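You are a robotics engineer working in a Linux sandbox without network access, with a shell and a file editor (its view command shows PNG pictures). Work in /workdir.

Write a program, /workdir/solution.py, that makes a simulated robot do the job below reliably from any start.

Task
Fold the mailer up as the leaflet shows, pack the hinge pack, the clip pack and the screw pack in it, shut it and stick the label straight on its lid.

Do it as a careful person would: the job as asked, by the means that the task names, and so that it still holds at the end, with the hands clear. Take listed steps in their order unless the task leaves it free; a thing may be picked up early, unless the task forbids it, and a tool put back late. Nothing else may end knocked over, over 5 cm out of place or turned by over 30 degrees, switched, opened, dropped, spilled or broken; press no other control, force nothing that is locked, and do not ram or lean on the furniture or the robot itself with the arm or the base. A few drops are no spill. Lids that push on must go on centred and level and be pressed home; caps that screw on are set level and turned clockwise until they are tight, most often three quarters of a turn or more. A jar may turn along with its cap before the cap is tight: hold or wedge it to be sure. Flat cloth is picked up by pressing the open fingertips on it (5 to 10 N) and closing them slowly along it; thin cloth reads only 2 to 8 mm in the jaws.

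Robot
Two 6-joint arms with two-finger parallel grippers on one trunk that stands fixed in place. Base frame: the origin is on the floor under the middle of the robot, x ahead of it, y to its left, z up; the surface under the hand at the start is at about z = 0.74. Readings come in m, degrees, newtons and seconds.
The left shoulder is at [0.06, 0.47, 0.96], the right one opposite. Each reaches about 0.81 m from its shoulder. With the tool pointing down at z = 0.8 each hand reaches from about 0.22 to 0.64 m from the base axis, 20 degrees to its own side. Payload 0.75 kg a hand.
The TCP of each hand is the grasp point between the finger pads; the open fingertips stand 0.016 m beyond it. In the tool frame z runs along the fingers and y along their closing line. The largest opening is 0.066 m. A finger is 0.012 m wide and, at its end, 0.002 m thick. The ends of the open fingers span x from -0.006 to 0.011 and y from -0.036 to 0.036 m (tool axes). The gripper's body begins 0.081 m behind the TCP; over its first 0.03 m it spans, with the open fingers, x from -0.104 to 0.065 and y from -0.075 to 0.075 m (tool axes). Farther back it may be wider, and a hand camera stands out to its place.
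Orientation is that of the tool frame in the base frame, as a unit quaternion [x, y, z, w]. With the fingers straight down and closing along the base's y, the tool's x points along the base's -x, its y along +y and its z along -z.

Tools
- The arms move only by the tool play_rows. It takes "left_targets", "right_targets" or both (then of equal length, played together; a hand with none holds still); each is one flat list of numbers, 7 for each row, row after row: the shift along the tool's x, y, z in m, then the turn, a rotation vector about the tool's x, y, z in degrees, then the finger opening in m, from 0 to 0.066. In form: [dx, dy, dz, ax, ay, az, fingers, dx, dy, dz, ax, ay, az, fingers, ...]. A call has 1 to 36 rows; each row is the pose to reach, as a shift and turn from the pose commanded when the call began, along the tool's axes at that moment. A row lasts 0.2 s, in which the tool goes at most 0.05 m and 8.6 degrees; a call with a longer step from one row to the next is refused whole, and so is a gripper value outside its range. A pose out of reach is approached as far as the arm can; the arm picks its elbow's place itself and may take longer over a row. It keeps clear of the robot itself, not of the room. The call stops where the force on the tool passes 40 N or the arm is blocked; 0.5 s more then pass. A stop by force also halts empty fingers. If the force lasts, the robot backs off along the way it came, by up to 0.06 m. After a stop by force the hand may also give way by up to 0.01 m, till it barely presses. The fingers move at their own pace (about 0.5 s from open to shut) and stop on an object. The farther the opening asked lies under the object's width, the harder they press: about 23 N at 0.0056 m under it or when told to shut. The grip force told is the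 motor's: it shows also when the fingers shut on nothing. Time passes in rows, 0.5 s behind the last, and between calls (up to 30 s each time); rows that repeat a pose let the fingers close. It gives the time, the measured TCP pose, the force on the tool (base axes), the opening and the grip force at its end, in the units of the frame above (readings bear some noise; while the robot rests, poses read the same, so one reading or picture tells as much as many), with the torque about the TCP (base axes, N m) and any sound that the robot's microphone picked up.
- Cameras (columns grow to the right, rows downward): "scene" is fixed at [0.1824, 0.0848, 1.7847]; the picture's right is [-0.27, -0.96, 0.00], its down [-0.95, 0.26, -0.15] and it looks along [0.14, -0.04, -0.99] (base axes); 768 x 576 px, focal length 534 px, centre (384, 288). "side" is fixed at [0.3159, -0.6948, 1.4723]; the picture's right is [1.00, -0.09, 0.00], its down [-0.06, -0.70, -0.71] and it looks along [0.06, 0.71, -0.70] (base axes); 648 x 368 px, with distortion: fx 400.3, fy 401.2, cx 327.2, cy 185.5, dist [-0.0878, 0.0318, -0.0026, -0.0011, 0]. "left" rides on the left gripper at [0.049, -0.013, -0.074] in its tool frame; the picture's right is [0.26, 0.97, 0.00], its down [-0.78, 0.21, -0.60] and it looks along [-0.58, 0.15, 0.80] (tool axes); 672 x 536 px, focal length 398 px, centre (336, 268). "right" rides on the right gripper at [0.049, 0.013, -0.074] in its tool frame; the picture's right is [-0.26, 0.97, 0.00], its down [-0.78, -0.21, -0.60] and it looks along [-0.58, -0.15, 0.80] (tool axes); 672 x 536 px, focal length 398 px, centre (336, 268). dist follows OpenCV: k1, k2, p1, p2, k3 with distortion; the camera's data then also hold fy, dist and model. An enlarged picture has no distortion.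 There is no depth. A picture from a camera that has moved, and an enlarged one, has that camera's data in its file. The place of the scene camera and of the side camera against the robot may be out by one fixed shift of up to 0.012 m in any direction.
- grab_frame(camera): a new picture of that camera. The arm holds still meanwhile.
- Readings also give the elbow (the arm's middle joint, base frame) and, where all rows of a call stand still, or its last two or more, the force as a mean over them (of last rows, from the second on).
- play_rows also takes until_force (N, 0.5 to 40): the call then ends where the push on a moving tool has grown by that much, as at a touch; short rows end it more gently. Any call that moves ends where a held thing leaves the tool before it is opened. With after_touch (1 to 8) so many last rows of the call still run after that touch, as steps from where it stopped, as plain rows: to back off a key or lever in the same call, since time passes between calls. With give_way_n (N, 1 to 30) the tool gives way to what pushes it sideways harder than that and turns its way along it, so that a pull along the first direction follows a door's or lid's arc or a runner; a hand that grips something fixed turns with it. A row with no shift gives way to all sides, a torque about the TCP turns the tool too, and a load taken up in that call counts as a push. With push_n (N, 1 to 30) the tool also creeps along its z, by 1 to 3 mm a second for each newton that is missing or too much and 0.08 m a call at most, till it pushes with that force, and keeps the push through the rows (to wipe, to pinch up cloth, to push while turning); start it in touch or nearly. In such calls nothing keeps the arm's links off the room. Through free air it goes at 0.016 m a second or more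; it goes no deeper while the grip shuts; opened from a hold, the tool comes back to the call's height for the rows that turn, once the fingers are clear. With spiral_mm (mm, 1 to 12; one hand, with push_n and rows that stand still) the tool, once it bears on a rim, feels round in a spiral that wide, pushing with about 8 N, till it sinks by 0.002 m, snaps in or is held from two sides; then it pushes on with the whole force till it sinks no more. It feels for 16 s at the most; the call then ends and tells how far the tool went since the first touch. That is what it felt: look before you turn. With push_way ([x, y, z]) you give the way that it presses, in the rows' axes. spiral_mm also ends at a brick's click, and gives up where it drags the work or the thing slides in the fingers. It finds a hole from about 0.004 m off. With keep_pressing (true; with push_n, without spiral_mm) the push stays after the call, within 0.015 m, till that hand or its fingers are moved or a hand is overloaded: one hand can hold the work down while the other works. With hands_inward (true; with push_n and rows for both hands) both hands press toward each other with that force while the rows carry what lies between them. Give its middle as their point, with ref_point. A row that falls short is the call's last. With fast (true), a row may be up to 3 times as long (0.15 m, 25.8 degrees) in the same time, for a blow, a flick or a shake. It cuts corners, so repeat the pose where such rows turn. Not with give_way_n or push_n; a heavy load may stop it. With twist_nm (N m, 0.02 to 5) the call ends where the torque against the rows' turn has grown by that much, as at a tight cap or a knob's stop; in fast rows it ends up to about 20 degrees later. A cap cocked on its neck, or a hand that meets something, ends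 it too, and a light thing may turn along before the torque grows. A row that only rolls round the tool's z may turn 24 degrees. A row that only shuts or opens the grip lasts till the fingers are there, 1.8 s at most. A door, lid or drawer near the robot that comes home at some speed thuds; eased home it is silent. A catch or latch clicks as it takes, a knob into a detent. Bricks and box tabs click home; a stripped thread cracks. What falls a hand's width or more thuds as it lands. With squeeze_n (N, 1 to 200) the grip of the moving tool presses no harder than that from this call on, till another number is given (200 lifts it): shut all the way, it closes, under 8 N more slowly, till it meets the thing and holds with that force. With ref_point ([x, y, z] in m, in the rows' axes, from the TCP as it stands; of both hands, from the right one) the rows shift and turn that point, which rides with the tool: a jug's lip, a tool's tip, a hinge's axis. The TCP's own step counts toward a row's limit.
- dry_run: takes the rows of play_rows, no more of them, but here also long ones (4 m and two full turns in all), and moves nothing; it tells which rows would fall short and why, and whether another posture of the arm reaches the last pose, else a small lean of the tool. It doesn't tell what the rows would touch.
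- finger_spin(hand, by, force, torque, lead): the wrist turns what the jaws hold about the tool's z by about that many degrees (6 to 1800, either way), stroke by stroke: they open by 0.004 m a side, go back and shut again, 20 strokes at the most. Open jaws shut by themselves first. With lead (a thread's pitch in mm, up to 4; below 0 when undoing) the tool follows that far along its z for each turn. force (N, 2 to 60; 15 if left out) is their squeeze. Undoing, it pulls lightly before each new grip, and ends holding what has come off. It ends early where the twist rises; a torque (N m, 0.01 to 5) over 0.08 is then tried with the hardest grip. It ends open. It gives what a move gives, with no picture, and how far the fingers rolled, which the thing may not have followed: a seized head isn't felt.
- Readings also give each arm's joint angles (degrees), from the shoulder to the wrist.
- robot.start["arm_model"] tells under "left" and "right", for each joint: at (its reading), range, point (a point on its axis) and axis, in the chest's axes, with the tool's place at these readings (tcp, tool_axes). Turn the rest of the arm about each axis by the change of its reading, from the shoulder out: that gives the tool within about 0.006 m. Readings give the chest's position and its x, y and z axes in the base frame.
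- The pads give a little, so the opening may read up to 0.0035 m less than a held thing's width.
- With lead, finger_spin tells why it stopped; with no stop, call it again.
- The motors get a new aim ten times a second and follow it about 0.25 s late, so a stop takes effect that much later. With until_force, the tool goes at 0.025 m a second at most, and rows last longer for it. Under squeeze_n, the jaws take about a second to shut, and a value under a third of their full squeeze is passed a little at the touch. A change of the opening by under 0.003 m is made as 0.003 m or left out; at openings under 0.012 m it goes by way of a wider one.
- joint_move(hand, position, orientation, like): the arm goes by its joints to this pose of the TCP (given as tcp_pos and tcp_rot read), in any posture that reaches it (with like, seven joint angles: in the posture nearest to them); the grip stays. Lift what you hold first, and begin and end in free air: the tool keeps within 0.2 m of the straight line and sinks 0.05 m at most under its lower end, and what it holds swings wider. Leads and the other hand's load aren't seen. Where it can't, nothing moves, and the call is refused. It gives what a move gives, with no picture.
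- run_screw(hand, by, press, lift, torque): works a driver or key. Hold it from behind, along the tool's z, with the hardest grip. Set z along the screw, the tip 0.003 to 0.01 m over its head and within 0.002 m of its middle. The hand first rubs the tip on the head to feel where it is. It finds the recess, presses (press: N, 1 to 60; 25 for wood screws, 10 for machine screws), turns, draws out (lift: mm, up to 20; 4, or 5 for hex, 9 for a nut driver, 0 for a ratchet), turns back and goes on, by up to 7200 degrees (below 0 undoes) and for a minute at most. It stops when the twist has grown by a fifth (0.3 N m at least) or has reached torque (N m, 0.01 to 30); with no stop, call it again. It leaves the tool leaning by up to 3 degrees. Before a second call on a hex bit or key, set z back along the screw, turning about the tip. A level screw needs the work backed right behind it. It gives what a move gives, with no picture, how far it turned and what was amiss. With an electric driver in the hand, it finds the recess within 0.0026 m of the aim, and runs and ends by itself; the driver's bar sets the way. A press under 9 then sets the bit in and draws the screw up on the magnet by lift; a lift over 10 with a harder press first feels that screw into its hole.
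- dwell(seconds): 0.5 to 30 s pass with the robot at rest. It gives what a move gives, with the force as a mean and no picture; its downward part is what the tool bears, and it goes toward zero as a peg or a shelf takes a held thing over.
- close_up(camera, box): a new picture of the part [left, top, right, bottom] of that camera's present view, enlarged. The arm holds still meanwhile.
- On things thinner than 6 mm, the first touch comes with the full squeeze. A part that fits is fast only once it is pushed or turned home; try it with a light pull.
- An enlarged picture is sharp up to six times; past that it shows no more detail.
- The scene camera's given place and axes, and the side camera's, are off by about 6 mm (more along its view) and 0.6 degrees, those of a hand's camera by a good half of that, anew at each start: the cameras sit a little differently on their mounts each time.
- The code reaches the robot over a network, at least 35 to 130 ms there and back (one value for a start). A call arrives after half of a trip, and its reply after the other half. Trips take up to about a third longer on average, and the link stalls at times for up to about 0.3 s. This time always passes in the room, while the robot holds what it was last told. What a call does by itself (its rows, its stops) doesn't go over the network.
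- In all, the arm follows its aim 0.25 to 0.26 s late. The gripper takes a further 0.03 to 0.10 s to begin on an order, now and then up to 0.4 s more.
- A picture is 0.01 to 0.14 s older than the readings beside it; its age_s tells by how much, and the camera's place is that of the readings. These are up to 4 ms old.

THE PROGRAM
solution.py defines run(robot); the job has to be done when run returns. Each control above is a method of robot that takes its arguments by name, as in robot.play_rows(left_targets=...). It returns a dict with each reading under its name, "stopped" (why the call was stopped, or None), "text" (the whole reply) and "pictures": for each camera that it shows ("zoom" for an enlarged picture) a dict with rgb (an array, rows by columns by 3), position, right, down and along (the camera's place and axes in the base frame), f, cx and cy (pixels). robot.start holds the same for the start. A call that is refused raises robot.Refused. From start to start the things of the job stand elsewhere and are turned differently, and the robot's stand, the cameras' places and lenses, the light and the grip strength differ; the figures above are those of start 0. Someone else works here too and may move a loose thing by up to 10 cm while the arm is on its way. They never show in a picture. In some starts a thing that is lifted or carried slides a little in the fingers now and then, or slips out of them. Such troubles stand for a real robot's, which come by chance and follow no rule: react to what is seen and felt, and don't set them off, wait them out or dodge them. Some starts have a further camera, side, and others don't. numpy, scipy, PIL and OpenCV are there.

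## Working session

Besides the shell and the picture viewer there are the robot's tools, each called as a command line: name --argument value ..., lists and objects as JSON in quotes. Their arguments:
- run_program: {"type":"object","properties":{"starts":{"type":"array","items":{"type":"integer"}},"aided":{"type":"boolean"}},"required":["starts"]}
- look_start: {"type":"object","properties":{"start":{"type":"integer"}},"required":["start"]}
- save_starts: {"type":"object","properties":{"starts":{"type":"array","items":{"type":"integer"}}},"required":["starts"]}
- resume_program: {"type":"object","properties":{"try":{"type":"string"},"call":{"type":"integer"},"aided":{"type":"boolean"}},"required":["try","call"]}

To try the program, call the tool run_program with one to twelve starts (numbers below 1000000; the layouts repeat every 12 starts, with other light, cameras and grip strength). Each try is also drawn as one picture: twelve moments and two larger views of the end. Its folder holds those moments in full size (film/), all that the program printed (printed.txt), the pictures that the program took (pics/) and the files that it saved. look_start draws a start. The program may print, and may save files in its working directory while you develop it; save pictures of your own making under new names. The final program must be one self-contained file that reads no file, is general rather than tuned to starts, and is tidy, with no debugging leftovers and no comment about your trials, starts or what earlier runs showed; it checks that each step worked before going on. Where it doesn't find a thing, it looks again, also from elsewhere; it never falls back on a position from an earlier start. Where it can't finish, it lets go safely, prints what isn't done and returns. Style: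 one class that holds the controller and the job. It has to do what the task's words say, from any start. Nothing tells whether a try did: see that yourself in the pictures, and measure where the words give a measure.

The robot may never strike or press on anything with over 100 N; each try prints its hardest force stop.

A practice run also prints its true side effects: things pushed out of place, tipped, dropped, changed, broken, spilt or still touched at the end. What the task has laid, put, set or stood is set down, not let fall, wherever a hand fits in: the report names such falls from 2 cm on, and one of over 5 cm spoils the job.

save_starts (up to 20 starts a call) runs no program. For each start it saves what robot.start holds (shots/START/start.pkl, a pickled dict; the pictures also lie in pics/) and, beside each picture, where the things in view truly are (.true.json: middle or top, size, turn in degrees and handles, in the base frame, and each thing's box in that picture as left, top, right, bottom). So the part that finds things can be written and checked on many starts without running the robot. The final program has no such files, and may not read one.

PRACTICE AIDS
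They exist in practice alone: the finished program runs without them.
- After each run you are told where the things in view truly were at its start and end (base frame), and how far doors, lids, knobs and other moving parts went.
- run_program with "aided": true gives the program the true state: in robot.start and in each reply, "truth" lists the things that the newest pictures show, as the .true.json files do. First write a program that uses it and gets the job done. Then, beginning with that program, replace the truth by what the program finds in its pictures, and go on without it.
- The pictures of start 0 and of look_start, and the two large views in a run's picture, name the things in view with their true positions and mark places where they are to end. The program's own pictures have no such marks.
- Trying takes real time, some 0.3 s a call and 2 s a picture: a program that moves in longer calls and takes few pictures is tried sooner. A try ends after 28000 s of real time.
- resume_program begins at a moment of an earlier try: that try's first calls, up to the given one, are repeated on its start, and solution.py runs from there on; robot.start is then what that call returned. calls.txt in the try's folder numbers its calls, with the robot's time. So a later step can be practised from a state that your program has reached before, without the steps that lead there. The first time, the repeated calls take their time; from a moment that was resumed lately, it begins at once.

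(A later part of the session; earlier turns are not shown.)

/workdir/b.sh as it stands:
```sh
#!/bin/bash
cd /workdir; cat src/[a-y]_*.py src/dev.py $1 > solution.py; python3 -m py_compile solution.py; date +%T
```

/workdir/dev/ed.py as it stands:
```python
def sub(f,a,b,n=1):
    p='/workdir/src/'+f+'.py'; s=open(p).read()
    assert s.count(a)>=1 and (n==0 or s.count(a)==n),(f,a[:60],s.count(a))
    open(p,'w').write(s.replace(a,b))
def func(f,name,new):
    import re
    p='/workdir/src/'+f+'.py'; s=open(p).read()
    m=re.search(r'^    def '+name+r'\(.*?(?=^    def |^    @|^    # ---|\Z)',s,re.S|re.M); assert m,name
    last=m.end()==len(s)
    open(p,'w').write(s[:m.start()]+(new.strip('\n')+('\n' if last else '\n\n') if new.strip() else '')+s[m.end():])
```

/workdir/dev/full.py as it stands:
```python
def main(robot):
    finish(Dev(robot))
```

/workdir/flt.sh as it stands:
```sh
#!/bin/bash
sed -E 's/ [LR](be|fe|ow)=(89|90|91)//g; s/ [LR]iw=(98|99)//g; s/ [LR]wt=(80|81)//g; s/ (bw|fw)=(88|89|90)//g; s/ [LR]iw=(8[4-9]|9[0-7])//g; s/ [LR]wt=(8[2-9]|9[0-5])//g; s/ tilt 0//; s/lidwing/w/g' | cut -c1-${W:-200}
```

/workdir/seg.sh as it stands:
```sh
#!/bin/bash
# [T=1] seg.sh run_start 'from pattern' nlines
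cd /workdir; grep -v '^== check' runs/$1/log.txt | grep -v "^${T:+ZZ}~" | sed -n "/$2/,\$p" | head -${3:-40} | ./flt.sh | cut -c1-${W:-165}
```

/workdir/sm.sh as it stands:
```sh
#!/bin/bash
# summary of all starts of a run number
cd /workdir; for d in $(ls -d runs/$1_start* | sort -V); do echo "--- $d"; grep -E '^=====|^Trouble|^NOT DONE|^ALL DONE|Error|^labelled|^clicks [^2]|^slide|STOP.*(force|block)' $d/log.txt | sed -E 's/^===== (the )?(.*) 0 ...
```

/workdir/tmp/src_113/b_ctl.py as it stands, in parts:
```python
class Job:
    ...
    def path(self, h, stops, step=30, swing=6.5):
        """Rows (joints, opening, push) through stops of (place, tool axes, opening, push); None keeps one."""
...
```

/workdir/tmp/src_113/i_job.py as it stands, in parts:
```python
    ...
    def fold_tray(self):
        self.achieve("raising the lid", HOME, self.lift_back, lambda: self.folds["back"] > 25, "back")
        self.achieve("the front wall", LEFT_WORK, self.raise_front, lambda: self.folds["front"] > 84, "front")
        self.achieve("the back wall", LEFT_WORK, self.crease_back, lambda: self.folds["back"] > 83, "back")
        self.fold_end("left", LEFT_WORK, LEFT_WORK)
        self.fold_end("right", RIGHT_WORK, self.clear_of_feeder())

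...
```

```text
truly, at the start (base frame, m): mailer middle [0.445, 0.052, 0.741], turned 132.0 degrees; hinge pack middle [0.326, 0.297, 0.748], turned 48.0 degrees; mailer inside top [0.442, 0.049, 0.743], turned 132.0 degrees; clip pack middle [0.466, 0.257, 0.748], turned -32.0 degrees; screw pack middle [0.52, 0.369, 0.748], turned -151.0 degrees; label middle [0.499, -0.4, 0.815], turned -89.0 degrees; mailer lid middle [0.324, -0.056, 0.741], turned to -0.0 degrees (shut 90.0, open 0.0); mailer back wall middle [0.384, -0.003, 0.741], turned to -0.0 degrees (shut 90.0, open 0.0); mailer left lid wing middle [0.395, -0.136, 0.741], turned to 0.0 degrees (shut 90.0, open 0.0); mailer tuck flap middle [0.268, -0.107, 0.741], turned to -0.0 degrees (shut 90.0, open 0.0); mailer left back ear middle [0.464, -0.09, 0.741], turned to 0.0 degrees (shut 90.0, open 0.0); mailer right inner wall middle [0.32, 0.191, 0.741], turned to 0.0 degrees (shut 90.0, open 0.0); mailer right wall top middle [0.34, 0.169, 0.741], turned to 0.0 degrees (shut 90.0, open 0.0); mailer right outer wall middle [0.361, 0.146, 0.741], turned to -0.0 degrees (shut 90.0, open 0.0); mailer right front ear middle [0.425, 0.194, 0.741], turned to -0.0 degrees (shut 90.0, open 0.0); mailer right lid wing middle [0.252, 0.023, 0.741], turned to 0.0 degrees (shut 90.0, open 0.0)
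truly, at the end (base frame, m): mailer middle [0.385, 0.047, 0.741], turned -87.0 degrees; hinge pack middle [0.392, -0.002, 0.751], turned 3.0 degrees; mailer inside top [0.389, 0.047, 0.743], turned -87.0 degrees; clip pack middle [0.39, 0.101, 0.751], turned -178.0 degrees; screw pack middle [0.391, 0.051, 0.751], turned -177.0 degrees; label middle [0.385, 0.027, 0.796], turned -88.0 degrees; label feeder middle [0.539, -0.399, 0.777], turned -89.0 degrees; mailer left wall top middle [0.38, 0.142, 0.797], turned to 85.3 degrees (shut 90.0, open 0.0); mailer left front ear middle [0.349, 0.14, 0.768], turned to 89.5 degrees (shut 90.0, open 0.0); mailer left outer wall middle [0.38, 0.145, 0.769], turned to 89.5 degrees (shut 90.0, open 0.0); mailer left inner wall middle [0.38, 0.138, 0.77], turned to 93.9 degrees (shut 90.0, open 0.0); mailer left lid wing middle [0.381, 0.132, 0.774], turned to 93.9 degrees (shut 90.0, open 0.0); mailer left back ear middle [0.41, 0.143, 0.767], turned to 89.5 degrees (shut 90.0, open 0.0); mailer right wall top middle [0.389, -0.049, 0.796], turned to 93.3 degrees (shut 90.0, open 0.0); mailer right front ear middle [0.359, -0.05, 0.768], turned to 89.5 degrees (shut 90.0, open 0.0); mailer lid middle [0.385, 0.047, 0.794], turned to 91.4 degrees (shut 90.0, open 0.0)
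truly, parts that move: mailer lid turns from 90 (shut) to 0 (open) degrees: -0 at the start, -4.2 to 91.5 on the way, 91.4 at the end; mailer back wall turns from 90 (shut) to 0 (open) degrees: -0 at the start, -0 to 146.9 on the way, 91.1 at the end; mailer left lid wing turns from 90 (shut) to 0 (open) degrees: 0 at the start, -0.7 to 163.5 on the way, 93.9 at the end; mailer tuck flap turns from 90 (shut) to 0 (open) degrees: -0 at the start, -0 to 113.8 on the way, 88.1 at the end; mailer left back ear turns from 90 (shut) to 0 (open) degrees: 0 at the start, -25.6 to 146.9 on the way, 89.5 at the end; mailer right inner wall turns from 90 (shut) to 0 (open) degrees: 0 at the start, 0 to 109.4 on the way, 85.9 at the end; mailer right wall top turns from 90 (shut) to 0 (open) degrees: 0 at the start, -0.2 to 98.7 on the way, 93.3 at the end; mailer right outer wall turns from 90 (shut) to 0 (open) degrees: -0 at the start, -0 to 90.6 on the way, 89.5 at the end

start 65: the program ran to its end; ended at 1372 s after 773 calls; force stops 0; side effects: none; picture: runs/113_start65/film.png
truly, at the start (base frame, m): mailer middle [0.425, -0.042, 0.741], turned 75.0 degrees; hinge pack middle [0.348, 0.478, 0.748], turned 93.0 degrees; mailer inside top [0.421, -0.041, 0.743], turned 75.0 degrees; clip pack middle [0.49, 0.267, 0.748], turned -87.0 degrees; screw pack middle [0.505, 0.356, 0.748], turned -62.0 degrees; label middle [0.528, -0.34, 0.815], turned -76.0 degrees; mailer back wall middle [0.346, -0.021, 0.741], turned to -0.0 degrees (shut 90.0, open 0.0); mailer left back ear middle [0.317, -0.136, 0.741], turned to 0.0 degrees (shut 90.0, open 0.0); mailer lid middle [0.269, 0.0, 0.741], turned to -0.0 degrees (shut 90.0, open 0.0);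 mailer left lid wing middle [0.241, -0.103, 0.741], turned to 0.0 degrees (shut 90.0, open 0.0); mailer left outer wall middle [0.393, -0.164, 0.741], turned to -0.0 degrees (shut 90.0, open 0.0); mailer left wall top middle [0.385, -0.193, 0.741], turned to 0.0 degrees (shut 90.0, open 0.0); mailer right back ear middle [0.378, 0.093, 0.741], turned to 0.0 degrees (shut 90.0, open 0.0); mailer front wall middle [0.504, -0.063, 0.741], turned to 0.0 degrees (shut 90.0, open 0.0); mailer right lid wing middle [0.296, 0.103, 0.741], turned to 0.0 degrees (shut 90.0, open 0.0); mailer tuck flap middle [0.196, 0.019, 0.741], turned to -0.0 degrees (shut 90.0, open 0.0)
truly, at the end (base frame, m): mailer middle [0.4, 0.039, 0.741], turned -90.0 degrees; hinge pack middle [0.409, -0.007, 0.751], turned 0.0 degrees; mailer inside top [0.404, 0.039, 0.743], turned -90.0 degrees; clip pack middle [0.404, 0.094, 0.751], turned 0.0 degrees; screw pack middle [0.407, 0.044, 0.751], turned 180.0 degrees; label middle [0.398, 0.02, 0.796], turned -89.0 degrees; mailer left wall top middle [0.4, 0.134, 0.796], turned to 94.7 degrees (shut 90.0, open 0.0); label feeder middle [0.567, -0.33, 0.777], turned -76.0 degrees; mailer left front ear middle [0.369, 0.134, 0.768], turned to 89.5 degrees (shut 90.0, open 0.0); mailer left outer wall middle [0.4, 0.138, 0.769], turned to 89.5 degrees (shut 90.0, open 0.0); mailer left inner wall middle [0.4, 0.13, 0.769], turned to 84.6 degrees (shut 90.0, open 0.0); mailer left lid wing middle [0.4, 0.125, 0.774], turned to 93.5 degrees (shut 90.0, open 0.0); mailer left back ear middle [0.429, 0.134, 0.767], turned to 89.5 degrees (shut 90.0, open 0.0); mailer right wall top middle [0.4, -0.056, 0.796], turned to 94.0 degrees (shut 90.0,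 open 0.0); mailer right front ear middle [0.369, -0.056, 0.768], turned to 89.5 degrees (shut 90.0, open 0.0); mailer right outer wall middle [0.4, -0.059, 0.769], turned to 89.5 degrees (shut 90.0, open 0.0)
truly, parts that move: mailer back wall turns from 90 (shut) to 0 (open) degrees: -0 at the start, -0 to 146.5 on the way, 91.2 at the end; mailer left back ear turns from 90 (shut) to 0 (open) degrees: 0 at the start, -24.5 to 143.5 on the way, 89.5 at the end; mailer lid turns from 90 (shut) to 0 (open) degrees: -0 at the start, -4.3 to 91.5 on the way, 91.3 at the end; mailer left lid wing turns from 90 (shut) to 0 (open) degrees: 0 at the start, -0.8 to 164.4 on the way, 93.5 at the end; mailer left outer wall turns from 90 (shut) to 0 (open) degrees: -0 at the start, -0 to 90.5 on the way, 89.5 at the end; mailer left wall top turns from 90 (shut) to 0 (open) degrees: 0 at the start, 0 to 98.7 on the way, 94.7 at the end; mailer right back ear turns from 90 (shut) to 0 (open) degrees: 0 at the start, -10.7 to 159.2 on the way, 89.5 at the end; mailer front wall turns from 90 (shut) to 0 (open) degrees: 0 at the start, 0 to 155.9 on the way, 89.3 at the end

start 66: the program ran to its end; ended at 1451 s after 801 calls; force stops 0; side effects: none; picture: runs/113_start66/film.png
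truly, at the start (base frame, m): mailer middle [0.508, 0.098, 0.741], turned 86.0 degrees; hinge pack middle [0.343, 0.304, 0.748], turned 1.0 degrees; mailer inside top [0.504, 0.098, 0.743], turned 86.0 degrees; clip pack middle [0.611, 0.44, 0.748], turned -79.0 degrees; screw pack middle [0.447, 0.422, 0.748], turned -105.0 degrees; label middle [0.46, -0.365, 0.815], turned -56.0 degrees; mailer left lid wing middle [0.339, 0.001, 0.741], turned to 0.0 degrees (shut 90.0, open 0.0); mailer left back ear middle [0.42, -0.016, 0.741], turned to 0.0 degrees (shut 90.0, open 0.0); mailer tuck flap middle [0.271, 0.113, 0.741], turned to -0.0 degrees (shut 90.0, open 0.0); mailer lid middle [0.347, 0.108, 0.741], turned to -0.0 degrees (shut 90.0, open 0.0); mailer back wall middle [0.426, 0.103, 0.741], turned to -0.0 degrees (shut 90.0, open 0.0); mailer right lid wing middle [0.353, 0.215, 0.741], turned to 0.0 degrees (shut 90.0, open 0.0); mailer right back ear middle [0.435, 0.221, 0.741], turned to 0.0 degrees (shut 90.0, open 0.0); mailer left wall top middle [0.498, -0.059, 0.741], turned to 0.0 degrees (shut 90.0, open 0.0); mailer left outer wall middle [0.5, -0.028, 0.741], turned to -0.0 degrees (shut 90.0, open 0.0); mailer left inner wall middle [0.496, -0.089, 0.741], turned to 0.0 degrees (shut 90.0, open 0.0)
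truly, at the end (base frame, m): mailer middle [0.387, 0.036, 0.741], turned -88.0 degrees; hinge pack middle [0.395, -0.01, 0.751], turned 3.0 degrees; mailer inside top [0.391, 0.036, 0.743], turned -88.0 degrees; clip pack middle [0.389, 0.088, 0.751], turned 2.0 degrees; screw pack middle [0.391, 0.041, 0.751], turned -177.0 degrees; label middle [0.392, 0.015, 0.796], turned -88.0 degrees; label feeder middle [0.493, -0.343, 0.777], turned -56.0 degrees; mailer left wall top middle [0.384, 0.131, 0.797], turned to 82.3 degrees (shut 90.0, open 0.0); mailer left front ear middle [0.353, 0.13, 0.768], turned to 89.5 degrees (shut 90.0, open 0.0); mailer left outer wall middle [0.384, 0.134, 0.769], turned to 89.5 degrees (shut 90.0, open 0.0); mailer left inner wall middle [0.384, 0.127, 0.77], turned to 96.9 degrees (shut 90.0, open 0.0); mailer left lid wing middle [0.385, 0.121, 0.774], turned to 94.7 degrees (shut 90.0, open 0.0); mailer left back ear middle [0.414, 0.132, 0.767], turned to 89.5 degrees (shut 90.0, open 0.0); mailer right wall top middle [0.39, -0.059, 0.796], turned to 94.4 degrees (shut 90.0, open 0.0); mailer right front ear middle [0.359, -0.06, 0.768], turned to 89.5 degrees (shut 90.0, open 0.0); mailer right outer wall middle [0.39, -0.063, 0.769], turned to 89.5 degrees (shut 90.0, open 0.0)
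truly, parts that move: mailer left lid wing turns from 90 (shut) to 0 (open) degrees: 0 at the start, -0.4 to 165 on the way, 94.7 at the end; mailer left back ear turns from 90 (shut) to 0 (open) degrees: 0 at the start, -27.8 to 140.8 on the way, 89.5 at the end; mailer tuck flap turns from 90 (shut) to 0 (open) degrees: -0 at the start, -0 to 120.7 on the way, 88.1 at the end; mailer lid turns from 90 (shut) to 0 (open) degrees: -0 at the start, -4.1 to 91.5 on the way, 91.4 at the end; mailer back wall turns from 90 (shut) to 0 (open) degrees: -0 at the start, -0 to 147.9 on the way, 91.1 at the end; mailer right lid wing turns from 90 (shut) to 0 (open) degrees: 0 at the start, -1.3 to 162.2 on the way, 93.1 at the end; mailer right back ear turns from 90 (shut) to 0 (open) degrees: 0 at the start, -12.4 to 149.1 on the way, 89.5 at the end; mailer left wall top turns from 90 (shut) to 0 (open) degrees: 0 at the start, 0 to 98.1 on the way, 82.3 at the end

start 67: the program ran to its end; ended at 1274 s after 687 calls; force stops 0; side effects: none; picture: runs/113_start67/film.png
truly, at the start (base frame, m): mailer middle [0.354, -0.072, 0.741], turned -92.0 degrees; hinge pack middle [0.525, 0.358, 0.748], turned 7.0 degrees; mailer inside top [0.358, -0.073, 0.743], turned -92.0 degrees; clip pack middle [0.441, 0.27, 0.748], turned 37.0 degrees; screw pack middle [0.287, 0.274, 0.748], turned -92.0 degrees; label middle [0.457, -0.408, 0.815], turned -115.0 degrees; mailer left inner wall middle [0.361, 0.115, 0.741], turned to 0.0 degrees (shut 90.0, open 0.0); mailer left wall top middle [0.36, 0.084, 0.741], turned to 0.0 degrees (shut 90.0, open 0.0); mailer left outer wall middle [0.359, 0.053, 0.741], turned to -0.0 degrees (shut 90.0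, open 0.0); mailer left front ear middle [0.278, 0.049, 0.741], turned to -0.0 degrees (shut 90.0, open 0.0); mailer left back ear middle [0.438, 0.043, 0.741], turned to 0.0 degrees (shut 90.0, open 0.0); mailer front wall middle [0.273, -0.07, 0.741], turned to 0.0 degrees (shut 90.0, open 0.0); mailer right front ear middle [0.27, -0.188, 0.741], turned to -0.0 degrees (shut 90.0, open 0.0); mailer right outer wall middle [0.349, -0.198, 0.741], turned to -0.0 degrees (shut 90.0, open 0.0); mailer left lid wing middle [0.52, 0.029, 0.741], turned to 0.0 degrees (shut 90.0, open 0.0); mailer back wall middle [0.436, -0.075, 0.741], turned to -0.0 degrees (shut 90.0, open 0.0)
truly, at the end (base frame, m): mailer middle [0.4, 0.042, 0.741], turned -91.0 degrees; hinge pack middle [0.407, -0.006, 0.751], turned 1.0 degrees; mailer inside top [0.404, 0.042, 0.743], turned -91.0 degrees; clip pack middle [0.402, 0.095, 0.751], turned 178.0 degrees; screw pack middle [0.406, 0.046, 0.751], turned 179.0 degrees; label middle [0.4, 0.021, 0.796], turned -91.0 degrees; label feeder middle [0.494, -0.426, 0.777], turned -115.0 degrees; mailer left wall top middle [0.403, 0.137, 0.796], turned to 94.8 degrees (shut 90.0, open 0.0); mailer left front ear middle [0.372, 0.138, 0.768], turned to 89.5 degrees (shut 90.0, open 0.0); mailer left outer wall middle [0.403, 0.141, 0.769], turned to 89.5 degrees (shut 90.0, open 0.0); mailer left inner wall middle [0.402, 0.133, 0.769], turned to 84.4 degrees (shut 90.0, open 0.0); mailer left lid wing middle [0.403, 0.128, 0.774], turned to 92.3 degrees (shut 90.0, open 0.0); mailer left back ear middle [0.432, 0.136, 0.767], turned to 89.5 degrees (shut 90.0, open 0.0); mailer right wall top middle [0.398, -0.053, 0.796], turned to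 93.6 degrees (shut 90.0, open 0.0); mailer right front ear middle [0.367, -0.052, 0.768], turned to 89.5 degrees (shut 90.0, open 0.0); mailer lid middle [0.401, 0.042, 0.794], turned to 91.5 degrees (shut 90.0, open 0.0)
truly, parts that move: mailer left inner wall turns from 90 (shut) to 0 (open) degrees: 0 at the start, 0 to 104.8 on the way, 84.4 at the end; mailer left wall top turns from 90 (shut) to 0 (open) degrees: 0 at the start, 0 to 98.7 on the way, 94.8 at the end; mailer left outer wall turns from 90 (shut) to 0 (open) degrees: -0 at the start, -0 to 90.6 on the way, 89.5 at the end; mailer left front ear turns from 90 (shut) to 0 (open) degrees: -0 at the start, -47.2 to 152.3 on the way, 89.5 at the end; mailer left back ear turns from 90 (shut) to 0 (open) degrees: 0 at the start, -27.8 to 139.9 on the way, 89.5 at the end; mailer front wall turns from 90 (shut) to 0 (open) degrees: 0 at the start, 0 to 151.6 on the way, 89.4 at the end; mailer right front ear turns from 90 (shut) to 0 (open) degrees: -0 at the start, -47.2 to 153.4 on the way, 89.5 at the end; mailer right outer wall turns from 90 (shut) to 0 (open) degrees: -0 at the start, -0 to 90.5 on the way, 89.5 at the end

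start 69: the program ran to its end; ended at 1304 s after 704 calls; force stops 0; side effects: none; picture: runs/113_start69/film.png
truly, at the start (base frame, m): mailer middle [0.315, -0.093, 0.741], turned -113.0 degrees; hinge pack middle [0.574, 0.249, 0.748], turned 100.0 degrees; mailer inside top [0.319, -0.094, 0.743], turned -113.0 degrees; clip pack middle [0.352, 0.274, 0.748], turned 154.0 degrees; screw pack middle [0.238, 0.281, 0.748], turned -44.0 degrees; label middle [0.536, -0.411, 0.815], turned -113.0 degrees; mailer left inner wall middle [0.389, 0.08, 0.741], turned to 0.0 degrees (shut 90.0, open 0.0); mailer left wall top middle [0.377, 0.052, 0.741], turned to 0.0 degrees (shut 90.0, open 0.0); mailer left front ear middle [0.288, 0.048, 0.741], turned to -0.0 degrees (shut 90.0, open 0.0); mailer back wall middle [0.39, -0.125, 0.741], turned to -0.0 degrees (shut 90.0, open 0.0); mailer left outer wall middle [0.365, 0.023, 0.741], turned to -0.0 degrees (shut 90.0, open 0.0); mailer front wall middle [0.241, -0.061, 0.741], turned to 0.0 degrees (shut 90.0, open 0.0); mailer left back ear middle [0.436, -0.015, 0.741], turned to 0.0 degrees (shut 90.0, open 0.0); mailer right outer wall middle [0.266, -0.208, 0.741], turned to -0.0 degrees (shut 90.0, open 0.0); mailer right back ear middle [0.342, -0.233, 0.741], turned to 0.0 degrees (shut 90.0, open 0.0); mailer lid middle [0.464, -0.156, 0.741], turned to -0.0 degrees (shut 90.0, open 0.0)
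truly, at the end (base frame, m): mailer middle [0.391, 0.038, 0.741], turned -88.0 degrees; hinge pack middle [0.399, -0.009, 0.751], turned 3.0 degrees; mailer inside top [0.395, 0.039, 0.743], turned -88.0 degrees; clip pack middle [0.397, 0.09, 0.751], turned 2.0 degrees; screw pack middle [0.398, 0.042, 0.751], turned -178.0 degrees; label middle [0.393, 0.016, 0.796], turned -89.0 degrees; mailer left wall top middle [0.388, 0.134, 0.797], turned to 81.2 degrees (shut 90.0, open 0.0); mailer left front ear middle [0.357, 0.133, 0.768], turned to 89.5 degrees (shut 90.0, open 0.0); label feeder middle [0.573, -0.427, 0.777], turned -113.0 degrees; mailer left outer wall middle [0.388, 0.137, 0.769], turned to 89.6 degrees (shut 90.0, open 0.0); mailer left inner wall middle [0.388, 0.13, 0.771], turned to 97.9 degrees (shut 90.0, open 0.0); mailer left lid wing middle [0.389, 0.122, 0.774], turned to 99.2 degrees (shut 90.0, open 0.0); mailer left back ear middle [0.418, 0.134, 0.767], turned to 89.5 degrees (shut 90.0, open 0.0); mailer right wall top middle [0.394, -0.057, 0.796], turned to 94.1 degrees (shut 90.0, open 0.0); mailer right front ear middle [0.363, -0.057, 0.768], turned to 89.5 degrees (shut 90.0, open 0.0); mailer lid middle [0.391, 0.038, 0.794], turned to 91.5 degrees (shut 90.0, open 0.0)
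truly, parts that move: mailer left inner wall turns from 90 (shut) to 0 (open) degrees: 0 at the start, 0 to 107.9 on the way, 97.9 at the end; mailer left wall top turns from 90 (shut) to 0 (open) degrees: 0 at the start, 0 to 98.6 on the way, 81.2 at the end; mailer left front ear turns from 90 (shut) to 0 (open) degrees: -0 at the start, -51 to 148.1 on the way, 89.5 at the end; mailer back wall turns from 90 (shut) to 0 (open) degrees: -0 at the start, -0 to 147.8 on the way, 91.1 at the end; mailer left outer wall turns from 90 (shut) to 0 (open) degrees: -0 at the start, -0 to 90.5 on the way, 89.6 at the end; mailer front wall turns from 90 (shut) to 0 (open) degrees: 0 at the start, 0 to 152.5 on the way, 89.4 at the end; mailer left back ear turns from 90 (shut) to 0 (open) degrees: 0 at the start, -27.8 to 144.4 on the way, 89.5 at the end; mailer right outer wall turns from 90 (shut) to 0 (open) degrees: -0 at the start, -0 to 90.5 on the way, 89.5 at the end

start 70: the program ran to its end; ended at 1423 s after 814 calls; force stops 0; side effects: none; picture: runs/113_start70/film.png
truly, at the start (base frame, m): mailer middle [0.409, -0.11, 0.741], turned 58.0 degrees; hinge pack middle [0.45, 0.251, 0.748], turned -151.0 degrees; mailer inside top [0.406, -0.108, 0.743], turned 58.0 degrees; clip pack middle [0.342, 0.339, 0.748], turned -58.0 degrees; screw pack middle [0.627, 0.353, 0.748], turned -71.0 degrees; label middle [0.432, -0.352, 0.815], turned -99.0 degrees; mailer back wall middle [0.339, -0.067, 0.741], turned to -0.0 degrees (shut 90.0, open 0.0); mailer left back ear middle [0.278, -0.169, 0.741], turned to 0.0 degrees (shut 90.0, open 0.0); mailer lid middle [0.272, -0.025, 0.741], turned to -0.0 degrees (shut 90.0,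 open 0.0); mailer left outer wall middle [0.343, -0.217, 0.741], turned to -0.0 degrees (shut 90.0, open 0.0); mailer left lid wing middle [0.215, -0.116, 0.741], turned to 0.0 degrees (shut 90.0, open 0.0); mailer left wall top middle [0.326, -0.243, 0.741], turned to 0.0 degrees (shut 90.0, open 0.0); mailer front wall middle [0.478, -0.153, 0.741], turned to 0.0 degrees (shut 90.0, open 0.0); mailer right back ear middle [0.403, 0.033, 0.741], turned to 0.0 degrees (shut 90.0, open 0.0); mailer right outer wall middle [0.475, -0.003, 0.741], turned to -0.0 degrees (shut 90.0, open 0.0); mailer left front ear middle [0.415, -0.253, 0.741], turned to -0.0 degrees (shut 90.0, open 0.0)
truly, at the end (base frame, m): mailer middle [0.396, 0.043, 0.741], turned -88.0 degrees; hinge pack middle [0.398, -0.005, 0.751], turned -178.0 degrees; mailer inside top [0.4, 0.043, 0.743], turned -88.0 degrees; clip pack middle [0.392, 0.096, 0.751], turned -178.0 degrees; screw pack middle [0.4, 0.047, 0.751], turned 3.0 degrees; label middle [0.397, 0.022, 0.796], turned -89.0 degrees; label feeder middle [0.472, -0.358, 0.777], turned -99.0 degrees; mailer left wall top middle [0.391, 0.138, 0.797], turned to 80.7 degrees (shut 90.0, open 0.0); mailer left front ear middle [0.361, 0.136, 0.768], turned to 89.5 degrees (shut 90.0, open 0.0); mailer left outer wall middle [0.391, 0.141, 0.769], turned to 89.6 degrees (shut 90.0, open 0.0); mailer left inner wall middle [0.392, 0.134, 0.771], turned to 98.5 degrees (shut 90.0, open 0.0); mailer left lid wing middle [0.393, 0.128, 0.774], turned to 94.9 degrees (shut 90.0, open 0.0); mailer left back ear middle [0.421, 0.139, 0.767], turned to 89.5 degrees (shut 90.0, open 0.0); mailer right wall top middle [0.4, -0.053, 0.796], turned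 to 93.6 degrees (shut 90.0, open 0.0); mailer lid middle [0.396, 0.043, 0.794], turned to 91.5 degrees (shut 90.0, open 0.0); mailer right front ear middle [0.369, -0.054, 0.768], turned to 89.5 degrees (shut 90.0, open 0.0)
truly, parts that move: mailer back wall turns from 90 (shut) to 0 (open) degrees: -0 at the start, -0.1 to 147.3 on the way, 91 at the end; mailer left back ear turns from 90 (shut) to 0 (open) degrees: 0 at the start, -26.9 to 141.4 on the way, 89.5 at the end; mailer lid turns from 90 (shut) to 0 (open) degrees: -0 at the start, -4.8 to 91.5 on the way, 91.5 at the end; mailer left outer wall turns from 90 (shut) to 0 (open) degrees: -0 at the start, -0 to 90.5 on the way, 89.6 at the end; mailer left lid wing turns from 90 (shut) to 0 (open) degrees: 0 at the start, -0.8 to 166.2 on the way, 94.9 at the end; mailer left wall top turns from 90 (shut) to 0 (open) degrees: 0 at the start, 0 to 98.4 on the way, 80.7 at the end; mailer front wall turns from 90 (shut) to 0 (open) degrees: 0 at the start, 0 to 154.3 on the way, 89.4 at the end; mailer right back ear turns from 90 (shut) to 0 (open) degrees: 0 at the start, -12.1 to 146.4 on the way, 89.5 at the end
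```

```bash
cd /workdir; ./sm.sh 113
```

```text
--- runs/113_start56
slide screw pack [562.25 205.69 756.72] [320.   290.   756.72] walls; left end; right end; hinge pack; clip pack; screw pack; tuck flap; left wing; right wing; shutting the lid; label; labelled (array([18.51,  0.45, 56.32]), np.float64(0.1258270027577737)) 1.0 pressing the label down; ALL DONE 
--- runs/113_start59
slide hinge pack [408.9  231.36 756.82] [420.   290.   756.82] walls; left end; right end; hinge pack; clip pack; screw pack; tuck flap; left wing; right wing; shutting the lid; label; labelled (array([20.38, -0.1 , 56.4 ]), np.float64(0.4189295264051225)) 1.0 pressing the label down; ALL DONE 
--- runs/113_start60
walls; left end; right end; hinge pack; clip pack; screw pack; tuck flap; left wing; right wing; shutting the lid; label; labelled (array([21.04, -0.32, 56.64]), np.float64(0.24395930058568638)) 1.0 pressing the label down; ALL DONE 
--- runs/113_start61
walls; left end; right end; hinge pack; clip pack; screw pack; tuck flap; left wing; right wing; shutting the lid; label; labelled (array([21.57,  0.61, 56.82]), np.float64(-0.290406686543065)) 1.0 pressing the label down; ALL DONE 
--- runs/113_start62
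walls; left ears; **left ears 1@295; **left ears 2@325; **left ears 3@340; NOT DONE the left ears 4 tries did not do it 
--- runs/113_start63
raising the lid; front wall; **front wall 1@224; back wall; left end; right end; hinge pack; clip pack; screw pack; tuck flap; left wing; right wing; shutting the lid; label; labelled (array([22.06,  1.31, 56.6 ]), np.float64(-0.538767635394862)) 1.0 pressing the label down; ALL DONE 
--- runs/113_start64
slide clip pack [466.87 251.11 756.63] [460.   290.   756.63] walls; left end; right end; hinge pack; clip pack; screw pack; tuck flap; left wing; right wing; shutting the lid; label; labelled (array([18.83, -0.51, 56.53]), np.float64(-0.3875693319008633)) 1.0 pressing the label down; ALL DONE 
--- runs/113_start65
slide clip pack [486.41 265.69 756.62] [400.   290.   756.62] walls; left end; right end; hinge pack; clip pack; **clip pack 1@556; slide clip pack [374.56  94.64 759.62] [385.52  91.95 759.62] screw pack; tuck flap; left wing; right wing; shutting the lid; label; labelled (array([18.73, -1.05, 56.35]), np.float64(0.6754416277776158)) 1.0 pressing the label down; ALL DONE 
--- runs/113_start66
walls; left end; right end; hinge pack; clip pack; screw pack; tuck flap; left wing; right wing; **right wing 1@667; shutting the lid; label; labelled (array([20.02,  4.57, 56.72]), np.float64(0.15471201157600944)) 1.0 pressing the label down; ALL DONE 
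--- runs/113_start67
walls; left end; right end; hinge pack; clip pack; screw pack; tuck flap; left wing; right wing; shutting the lid; label; labelled (array([21.12,  0.72, 56.5 ]), np.float64(0.3071185048347047)) 1.0 pressing the label down; ALL DONE 
--- runs/113_start69
slide hinge pack [568.02 253.77 756.8 ] [520.  290.  756.8] walls; left end; right end; hinge pack; clip pack; screw pack; tuck flap; left wing; right wing; shutting the lid; label; labelled (array([20.27,  1.34, 56.79]), np.float64(-0.27468293715969594)) 1.0 pressing the label down; ALL DONE 
--- runs/113_start70
slide hinge pack [445.23 249.62 756.86] [440.   290.   756.86] walls; left end; right end; hinge pack; clip pack; screw pack; tuck flap; left wing; right wing; shutting the lid; label; labelled (array([20.31,  2.09, 56.16]), np.float64(-0.6210665322222724)) 1.0 pressing the label down; ALL DONE 
```

```bash
cd /workdir; ./seg.sh 113_start62 '===== the back wall 0' 70; T=1 W=150 ./seg.sh 113_start62 '===== the left ears 0' 42 | grep -E '^~' | sed -E 's/\| r p.*//'; ls runs/113_start62/s0*
```

```text
===== the back wall 0 236 314.1
held t=352.4 l p=[-81.4 -28.6  99.3] err=[-1.4  1.5 -2.7] rot=[ 0.   0.6 -0.1] op=0.0
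  more 6.7 1.3
  more 4.9 2.2
  more 2.4 2.6
held t=378.2 l p=[-69.1  -5.5  38.1] err=[ 0.9 -1.5  1. ] rot=[ 2.1  1.3 -2.1] op=0.0
     fit 0.822 [372.8 -14.9] -86.2 front=92 back=83
===== the left ears 0 265 391.2
held t=418.9 l p=[-63.8 -32.3  27.6] err=[ 1.6 -1.9 -0.2] rot=[ 0.2 -0.2 -0.7] op=0.0
held t=442.8 l p=[-65.5  36.2  31.7] err=[-0.   1.6  0.8] rot=[0.  0.1 0.4] op=0.0
nudged t=454.2 l p=[-71.5  50.8  71. ] err=[-1.5  2.4  1.6] rot=[0.5 0.3 0. ] op=0.0
nudged t=467.2 l p=[-72.2 -60.   47.4] err=[ 3.8 -7.9 -0.3] rot=[-0.1  0.3 -1.1] op=0.0
     fit 0.934 [371.4 -18.9] -85.5 front=92 back=82 frontEL=90 backEL=85
===== the left ears 1 295 475.6
     fit 0.925 [385.4 -16.2] -88.1 front=92 back=81
nudged t=512.2 l p=[-72.1  50.2  69.9] err=[-2.1  1.8  0.5] rot=[0.1 0.1 0.2] op=0.0
nudged t=525.1 l p=[-73.  -60.4  47.4] err=[ 3.  -8.4 -0.3] rot=[-0.2  0.3 -0.9] op=0.0
     fit 0.931 [384.5 -16.1] -86.9 front=92 back=82 frontEL=90 backEL=85
===== the left ears 2 325 533.5
nudged t=548.4 l p=[-71.6  51.6  70.7] err=[-1.6  3.1  1.3] rot=[ 0.6 -0.1  0.2] op=0.0
nudged t=561.6 l p=[-72.8 -58.8  47.3] err=[ 3.2 -6.7 -0.4] rot=[-0.2  0.3 -0.7] op=0.0
     fit 0.928 [383.7 -20.1] -86.3 front=92 back=82 frontEL=90 backEL=85
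===== the left ears 3 340 569.9
nudged t=583.5 l p=[-71.3  50.9  71.8] err=[-1.3  2.5  2.4] rot=[0.6 0.2 0.3] op=0.0
nudged t=596.5 l p=[-73.2 -60.7  45.8] err=[ 2.8 -8.6 -1.8] rot=[-0.1  0.4 -0.7] op=0.0
     fit 0.931 [381.6 -23. ] -85.4 front=92 back=82 frontEL=90 backEL=85
NOT DONE the left ears 4 tries did not do it
~ 267 t=395.4 r p=[ 82.  -16.    6.9] e=[ 2.  -2.  -4.1] F=[0. 0. 0.] op=0
~ 268 t=396.2 r p=[ 80.7 -15.2  11. ] e=[ 0.7 -1.2  0. ] F=[0. 0. 0.] op=0
~ 269 t=397.0 r p=[ 78.7 -12.3  12.6] e=[-1.3  1.7  1.6] F=[0. 0. 0.] op=0
~ 270 t=397.7 r p=[ 78.6 -13.3  10.8] e=[-1.4  0.7 -0.2] F=[0. 0. 0.] op=0
~ 271 t=398.5 r p=[ 80.9 -13.7  12.7] e=[0.9 0.3 1.7] F=[0. 0. 0.] op=0
~ 272 t=400.2 r p=[ 82.3 -14.6   2.9] e=[ 2.3 -0.6 -0.1] F=[  0.   0. -18.] op=0
~ 274 t=403.8 l p=[-119.3  -94.4   28.9] e=[-1.2  0.1 -0.8] F=[0. 0. 0.] op=0 
~ 275 t=409.4 l p=[-65.4 -31.9  27.6] e=[ 0.1 -1.4 -0.2] F=[ 0.5 -0.8  0. ] op=0 
~ 277 t=421.5 l p=[-106.7  -18.1   28.4] e=[ 1.2 -0.5  1. ] F=[0. 0. 0.] op=0 
~ 278 t=422.9 l p=[-157.5  -28.5   74. ] e=[ 2.8 -1.   1.3] F=[0. 0. 0.] op=0 
~ 280 t=427.6 l p=[-116.1   98.3   23.9] e=[2.1 0.2 0.4] F=[0. 0. 0.] op=0 
~ 281 t=433.2 l p=[-66.6  35.5  31.8] e=[-1.1  0.9  0.9] F=[ 0.5  0.8 -0.1] op=0 
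~ 283 t=445.4 l p=[-107.9   22.2   32.2] e=[-0.1  0.5 -0.2] F=[0. 0. 0.] op=0 
~ 284 t=446.8 l p=[-161.7   20.6   77.2] e=[0.2 2.1 0.4] F=[0. 0. 0.] op=0 
~ 286 t=454.2 l p=[-71.5  50.8  71. ] e=[-1.5  2.4  1.6] F=[ 0.  -0.8 -0.1] op=0 
~ 287 t=455.6 l p=[-68.9  84.6  63.2] e=[ 1.1 -1.1  1.4] F=[0. 0. 0.] op=0 
~ 288 t=456.7 l p=[-119.2  110.7   90.3] e=[-1.6  0.6  1.3] F=[0. 0. 0.] op=0 
~ 290 t=467.2 l p=[-72.2 -60.   47.4] e=[ 3.8 -7.9 -0.3] F=[ 0.   0.3 -0. ] op=0 
~ 291 t=468.6 l p=[-75.4 -76.4  42.5] e=[0.6 0.4 0.8] F=[0. 0. 0.] op=0 
~ 292 t=469.7 l p=[-74.9 -93.5  99.4] e=[ 1.1 -1.2 -0.2] F=[0. 0. 0.] op=0 
~ 293 t=473.2 r p=[ 80.5 -15.   85.1] e=[ 0.5 -1.   0.1] F=[0. 0. 0.] op=10
~ 297 t=484.6 l p=[-46.  -14.7  13.1] e=[-1.  -0.7  2.1] F=[0. 0. 0.] op=0 
~ 298 t=485.4 l p=[-45.1 -15.4   8.9] e=[-0.1 -1.4 -2.1] F=[0. 0. 0.] op=0 
~ 299 t=486.1 l p=[-44.9 -14.6  10.1] e=[ 0.1 -0.6 -0.9] F=[0. 0. 0.] op=0 
~ 300 t=486.9 l p=[-45.1 -13.6  11.5] e=[-0.1  0.4  0.5] F=[0. 0. 0.] op=0 
~ 301 t=487.6 r p=[ 79.3 -14.3  11.4] e=[-0.7 -0.3  0.4] F=[0. 0. 0.] op=0
~ 302 t=489.0 l p=[-46.1 -13.6   2.1] e=[-1.1  0.4 -0.9] F=[  0.   0. -12.] op=0 
~ 303 t=489.9 l p=[-48.8   1.7   2.1] e=[-0.1 -2.7 -0.9] F=[ -0.6   2.9 -12. ] op=0 
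~ 304 t=490.9 l p=[-49.5   3.7   2.1] e=[-0.7 -0.8 -0.9] F=[ -0.6   2.9 -12. ] op=0 
~ 305 t=493.3 l p=[-46.2   6.4  33.4] e=[2.6 2.  0.4] F=[0. 0. 0.] op=10 
~ 309 t=501.9 r p=[ 82.4 -16.2   8.1] e=[ 2.4 -2.2 -2.9] F=[0. 0. 0.] op=0
~ 310 t=502.7 r p=[ 77.9 -12.8  11.7] e=[-2.1  1.2  0.7] F=[0. 0. 0.] op=0
~ 311 t=503.4 r p=[ 78.4 -13.2  13.8] e=[-1.6  0.8  2.8] F=[0. 0. 0.] op=0
~ 312 t=504.2 r p=[ 81.5 -13.1  11.4] e=[1.5 0.9 0.4] F=[0. 0. 0.] op=0
runs/113_start62/s001_look.png
runs/113_start62/s002_look.png
runs/113_start62/s003_look.png
runs/113_start62/s004_look.png
runs/113_start62/s005_look.png
runs/113_start62/s006_look.png
runs/113_start62/s007_look.png
runs/113_start62/s008_look.png
runs/113_start62/s009_look.png
runs/113_start62/s010_end_scene.png
```

```bash
cd /workdir && for d in runs/099_* runs/103_* runs/108_* runs/113_*; do awk -v d=${d#runs/} '/^===== the front wall 0/{s=1} /^===== the right ears/{s=0} /^=====/&&s{printf " |%s", substr($3,1,1) substr($4,1,1)} /^ +fit/&&s{f=$0; sub(/.*front=/,"",f); split(f,a," "); b=a[2]; sub(/back=/,"",b); x=$3; gsub(/\[/,"",x); printf " %d:%s/%s", x, a[1], b} END{print "  " d}' $d/log.txt; done | cut -c1-190 | sed -E 's/^ \|fw [0-9:\/]+//'
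```

```text
 384:90/45 |bw 386:82/92 379:90/88 |le 378:90/87 |ls 376:90/87 |ls 377:86/84 379:83/83 378:82/82 |li 384:82/90 378:82/87  099_start24
 383:90/44 |bw 382:90/88 |le 381:91/87 |ls 383:89/83 |li 386:89/88  099_start25
 384:91/44 |bw 379:91/87 |le 378:92/87 |ls 378:90/85 |li 377:90/86  099_start26
 386:90/44 |bw 382:90/88 |le 382:91/87 |ls 384:88/84 |li 383:88/87  099_start27
  099_start28
-3/44 387:92/44 |bw 380:93/88 381:92/88 |le 381:92/87 |ls 380:92/82 |li 378:92/88  099_start29
-9/44 381:93/43 |bw 377:93/88 |le 377:93/87 |ls 377:91/83 |li 378:91/86  099_start30
 384:94/44 |bw 380:94/88 |le 381:93/86 |ls 381:89/84 |li 379:89/87  099_start31
-1/45 384:92/45 |bw 380:92/88 |le 380:92/87 |ls 381:89/84 |li 381:89/86  099_start32
 383:94/45 |bw 378:94/88 |le 378:93/87 |ls 382:90/85 |li 380:90/87  099_start33
  099_start34
  099_start35
 385:89/45 |bw 377:88/87 |le 377:89/86 |ls 379:81/85 381:81/84 |li 380:84/83 |li 379:86/84 |li 377:86/82 376:87/84 |li 374:89/85  103_start36
 385:91/44 |bw 381:91/88 |le 379:92/86 |ls 379:89/84 |li 379:89/86  103_start37
 381:92/45 |bw 369:92/85 |le 369:92/84 |ls 370:92/84 |ls 371:92/83 |ls 379:92/83 381:90/83 |li 381:90/86  103_start38
 385:90/45 |bw 380:90/88 |le 382:90/87 |ls 382:89/83 |li 382:89/86  103_start39
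 386:92/44 |bw 373:85/83 367:91/80 |bw 361:89/90 |le 379:89/87 379:92/89 |ls 380:90/82 |li 381:90/87  103_start40
 382:93/44 |bw 375:93/88 |le 372:94/87 |ls 372:94/84 |li 370:94/87  103_start41
 383:91/44 |bw 379:91/87 |le 377:92/87 |ls 377:91/84 |li 377:91/86  103_start42
 382:91/44 |bw 379:91/87 |le 380:91/86 |ls 382:89/85 |li 382:89/86  103_start43
 383:91/45 |bw 370:86/82 365:91/79 |bw 379:91/77 376:89/90 |le 376:91/89 |ls 381:85/87 380:85/83 |li 383:85/89  103_start44
 379:90/44 |bw 371:90/89 |le 370:91/88 |ls 373:89/81 |li 373:89/87  103_start45
 384:93/44 |bw 377:93/87 |le 376:93/86 |ls 376:91/83 |li 377:91/86  103_start46
 381:91/46 |bw 375:91/87 |le 373:92/86 |ls 373:91/84 |li 374:91/86  103_start47
 383:93/46 |bw 360:93/78 |bw 379:93/75 375:91/89 |le 374:93/88 |ls 374:92/85 |li 373:92/87  108_start48
 385:95/45 |bw 384:94/88 |le 386:94/87 |ls 386:90/84 |li 383:90/84 389:90/87  108_start49
 384:92/43 |bw 380:92/88 |le 379:93/87 |ls 379:91/84 |li 378:91/87  108_start50
 387:94/45 |bw 383:94/89 |le 384:93/88 |ls 385:92/81 |li 387:92/87  108_start51
 386:94/45 |bw 383:94/86 |le 384:94/85 |ls 386:89/83 |li 388:89/86  108_start52
 383:91/45 |bw 380:91/88 |le 381:91/87 |ls 381:90/83 |li 382:90/86  108_start53
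 380:94/46 |bw 375:93/88 |le 373:94/87 |ls 374:93/84 |li 373:93/87  108_start54
 380:93/45 |bw 376:93/88 |le 377:93/88 |ls 377:90/83 |li 379:90/87  108_start55
 387:92/43 |bw 384:91/87 |le 384:92/86 |ls 386:87/84 |li 388:87/87 390:87/88 390:87/88 0:87/84  108_start56
 384:92/45 |bw 379:92/87 |le 380:93/87 |ls 380:90/84 |li 382:90/87  108_start57
 383:91/43 |bw 380:91/88 |le 379:91/88 |ls 378:89/85 |li 380:89/87  108_start58
  108_start59
 390:93/44 |bw 385:93/88 |le 386:94/86 |ls 386:91/82 |li 388:91/86  113_start56
 386:90/45 |bw 385:90/88 |le 386:91/87 |ls 385:88/83 |li 387:88/87  113_start59
 390:93/46 |bw 383:93/87 |le 382:93/87 |ls 382:92/84 |li 382:92/87  113_start60
 389:91/45 |bw 386:91/87 |le 388:91/86 |ls 390:91/84 |li 390:91/86  113_start61
 389:92/45 |bw 372:92/83 |le 371:92/82 |le 385:92/81 384:92/82 |le 383:92/82 |le 381:92/82  113_start62
 387:8/44 |fw 391:91/44 |bw 385:91/87 |le 384:91/86 |ls 383:90/83 |li 382:90/86  113_start63
 392:94/44 |bw 387:94/87 |le 387:94/86 |ls 386:91/83 |li 387:91/87  113_start64
 387:93/45 |bw 379:93/89 |le 378:93/88 |ls 380:91/84 |li 380:91/88  113_start65
 389:90/45 |bw 384:90/88 |le 383:91/87 |ls 385:90/84 |li 385:90/87  113_start66
 390:91/45 |bw 383:91/88 |le 382:91/88 |ls 382:91/84 |li 381:91/87  113_start67
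 389:91/45 |bw 382:91/89 |le 382:92/88 |ls 383:91/84 |li 385:91/87  113_start69
 391:93/44 |bw 384:93/87 |le 384:94/86 |ls 383:91/84 |li 382:91/86  113_start70
```

```bash
cd /workdir && python3 - <<'E'
import sys; sys.path.insert(0,'dev')
from ed import *
sub('i_job','self.folds["back"] > 83,','self.folds["back"] > 85.5,')
E
./b.sh dev/full.py; rm -rf tmp/src_114; cp -r src tmp/src_114; du -sh runs; df -h . | tail -1
```

```text
21:02:59
15G	runs
/dev/vda        252G   17G   65G  21% /
```

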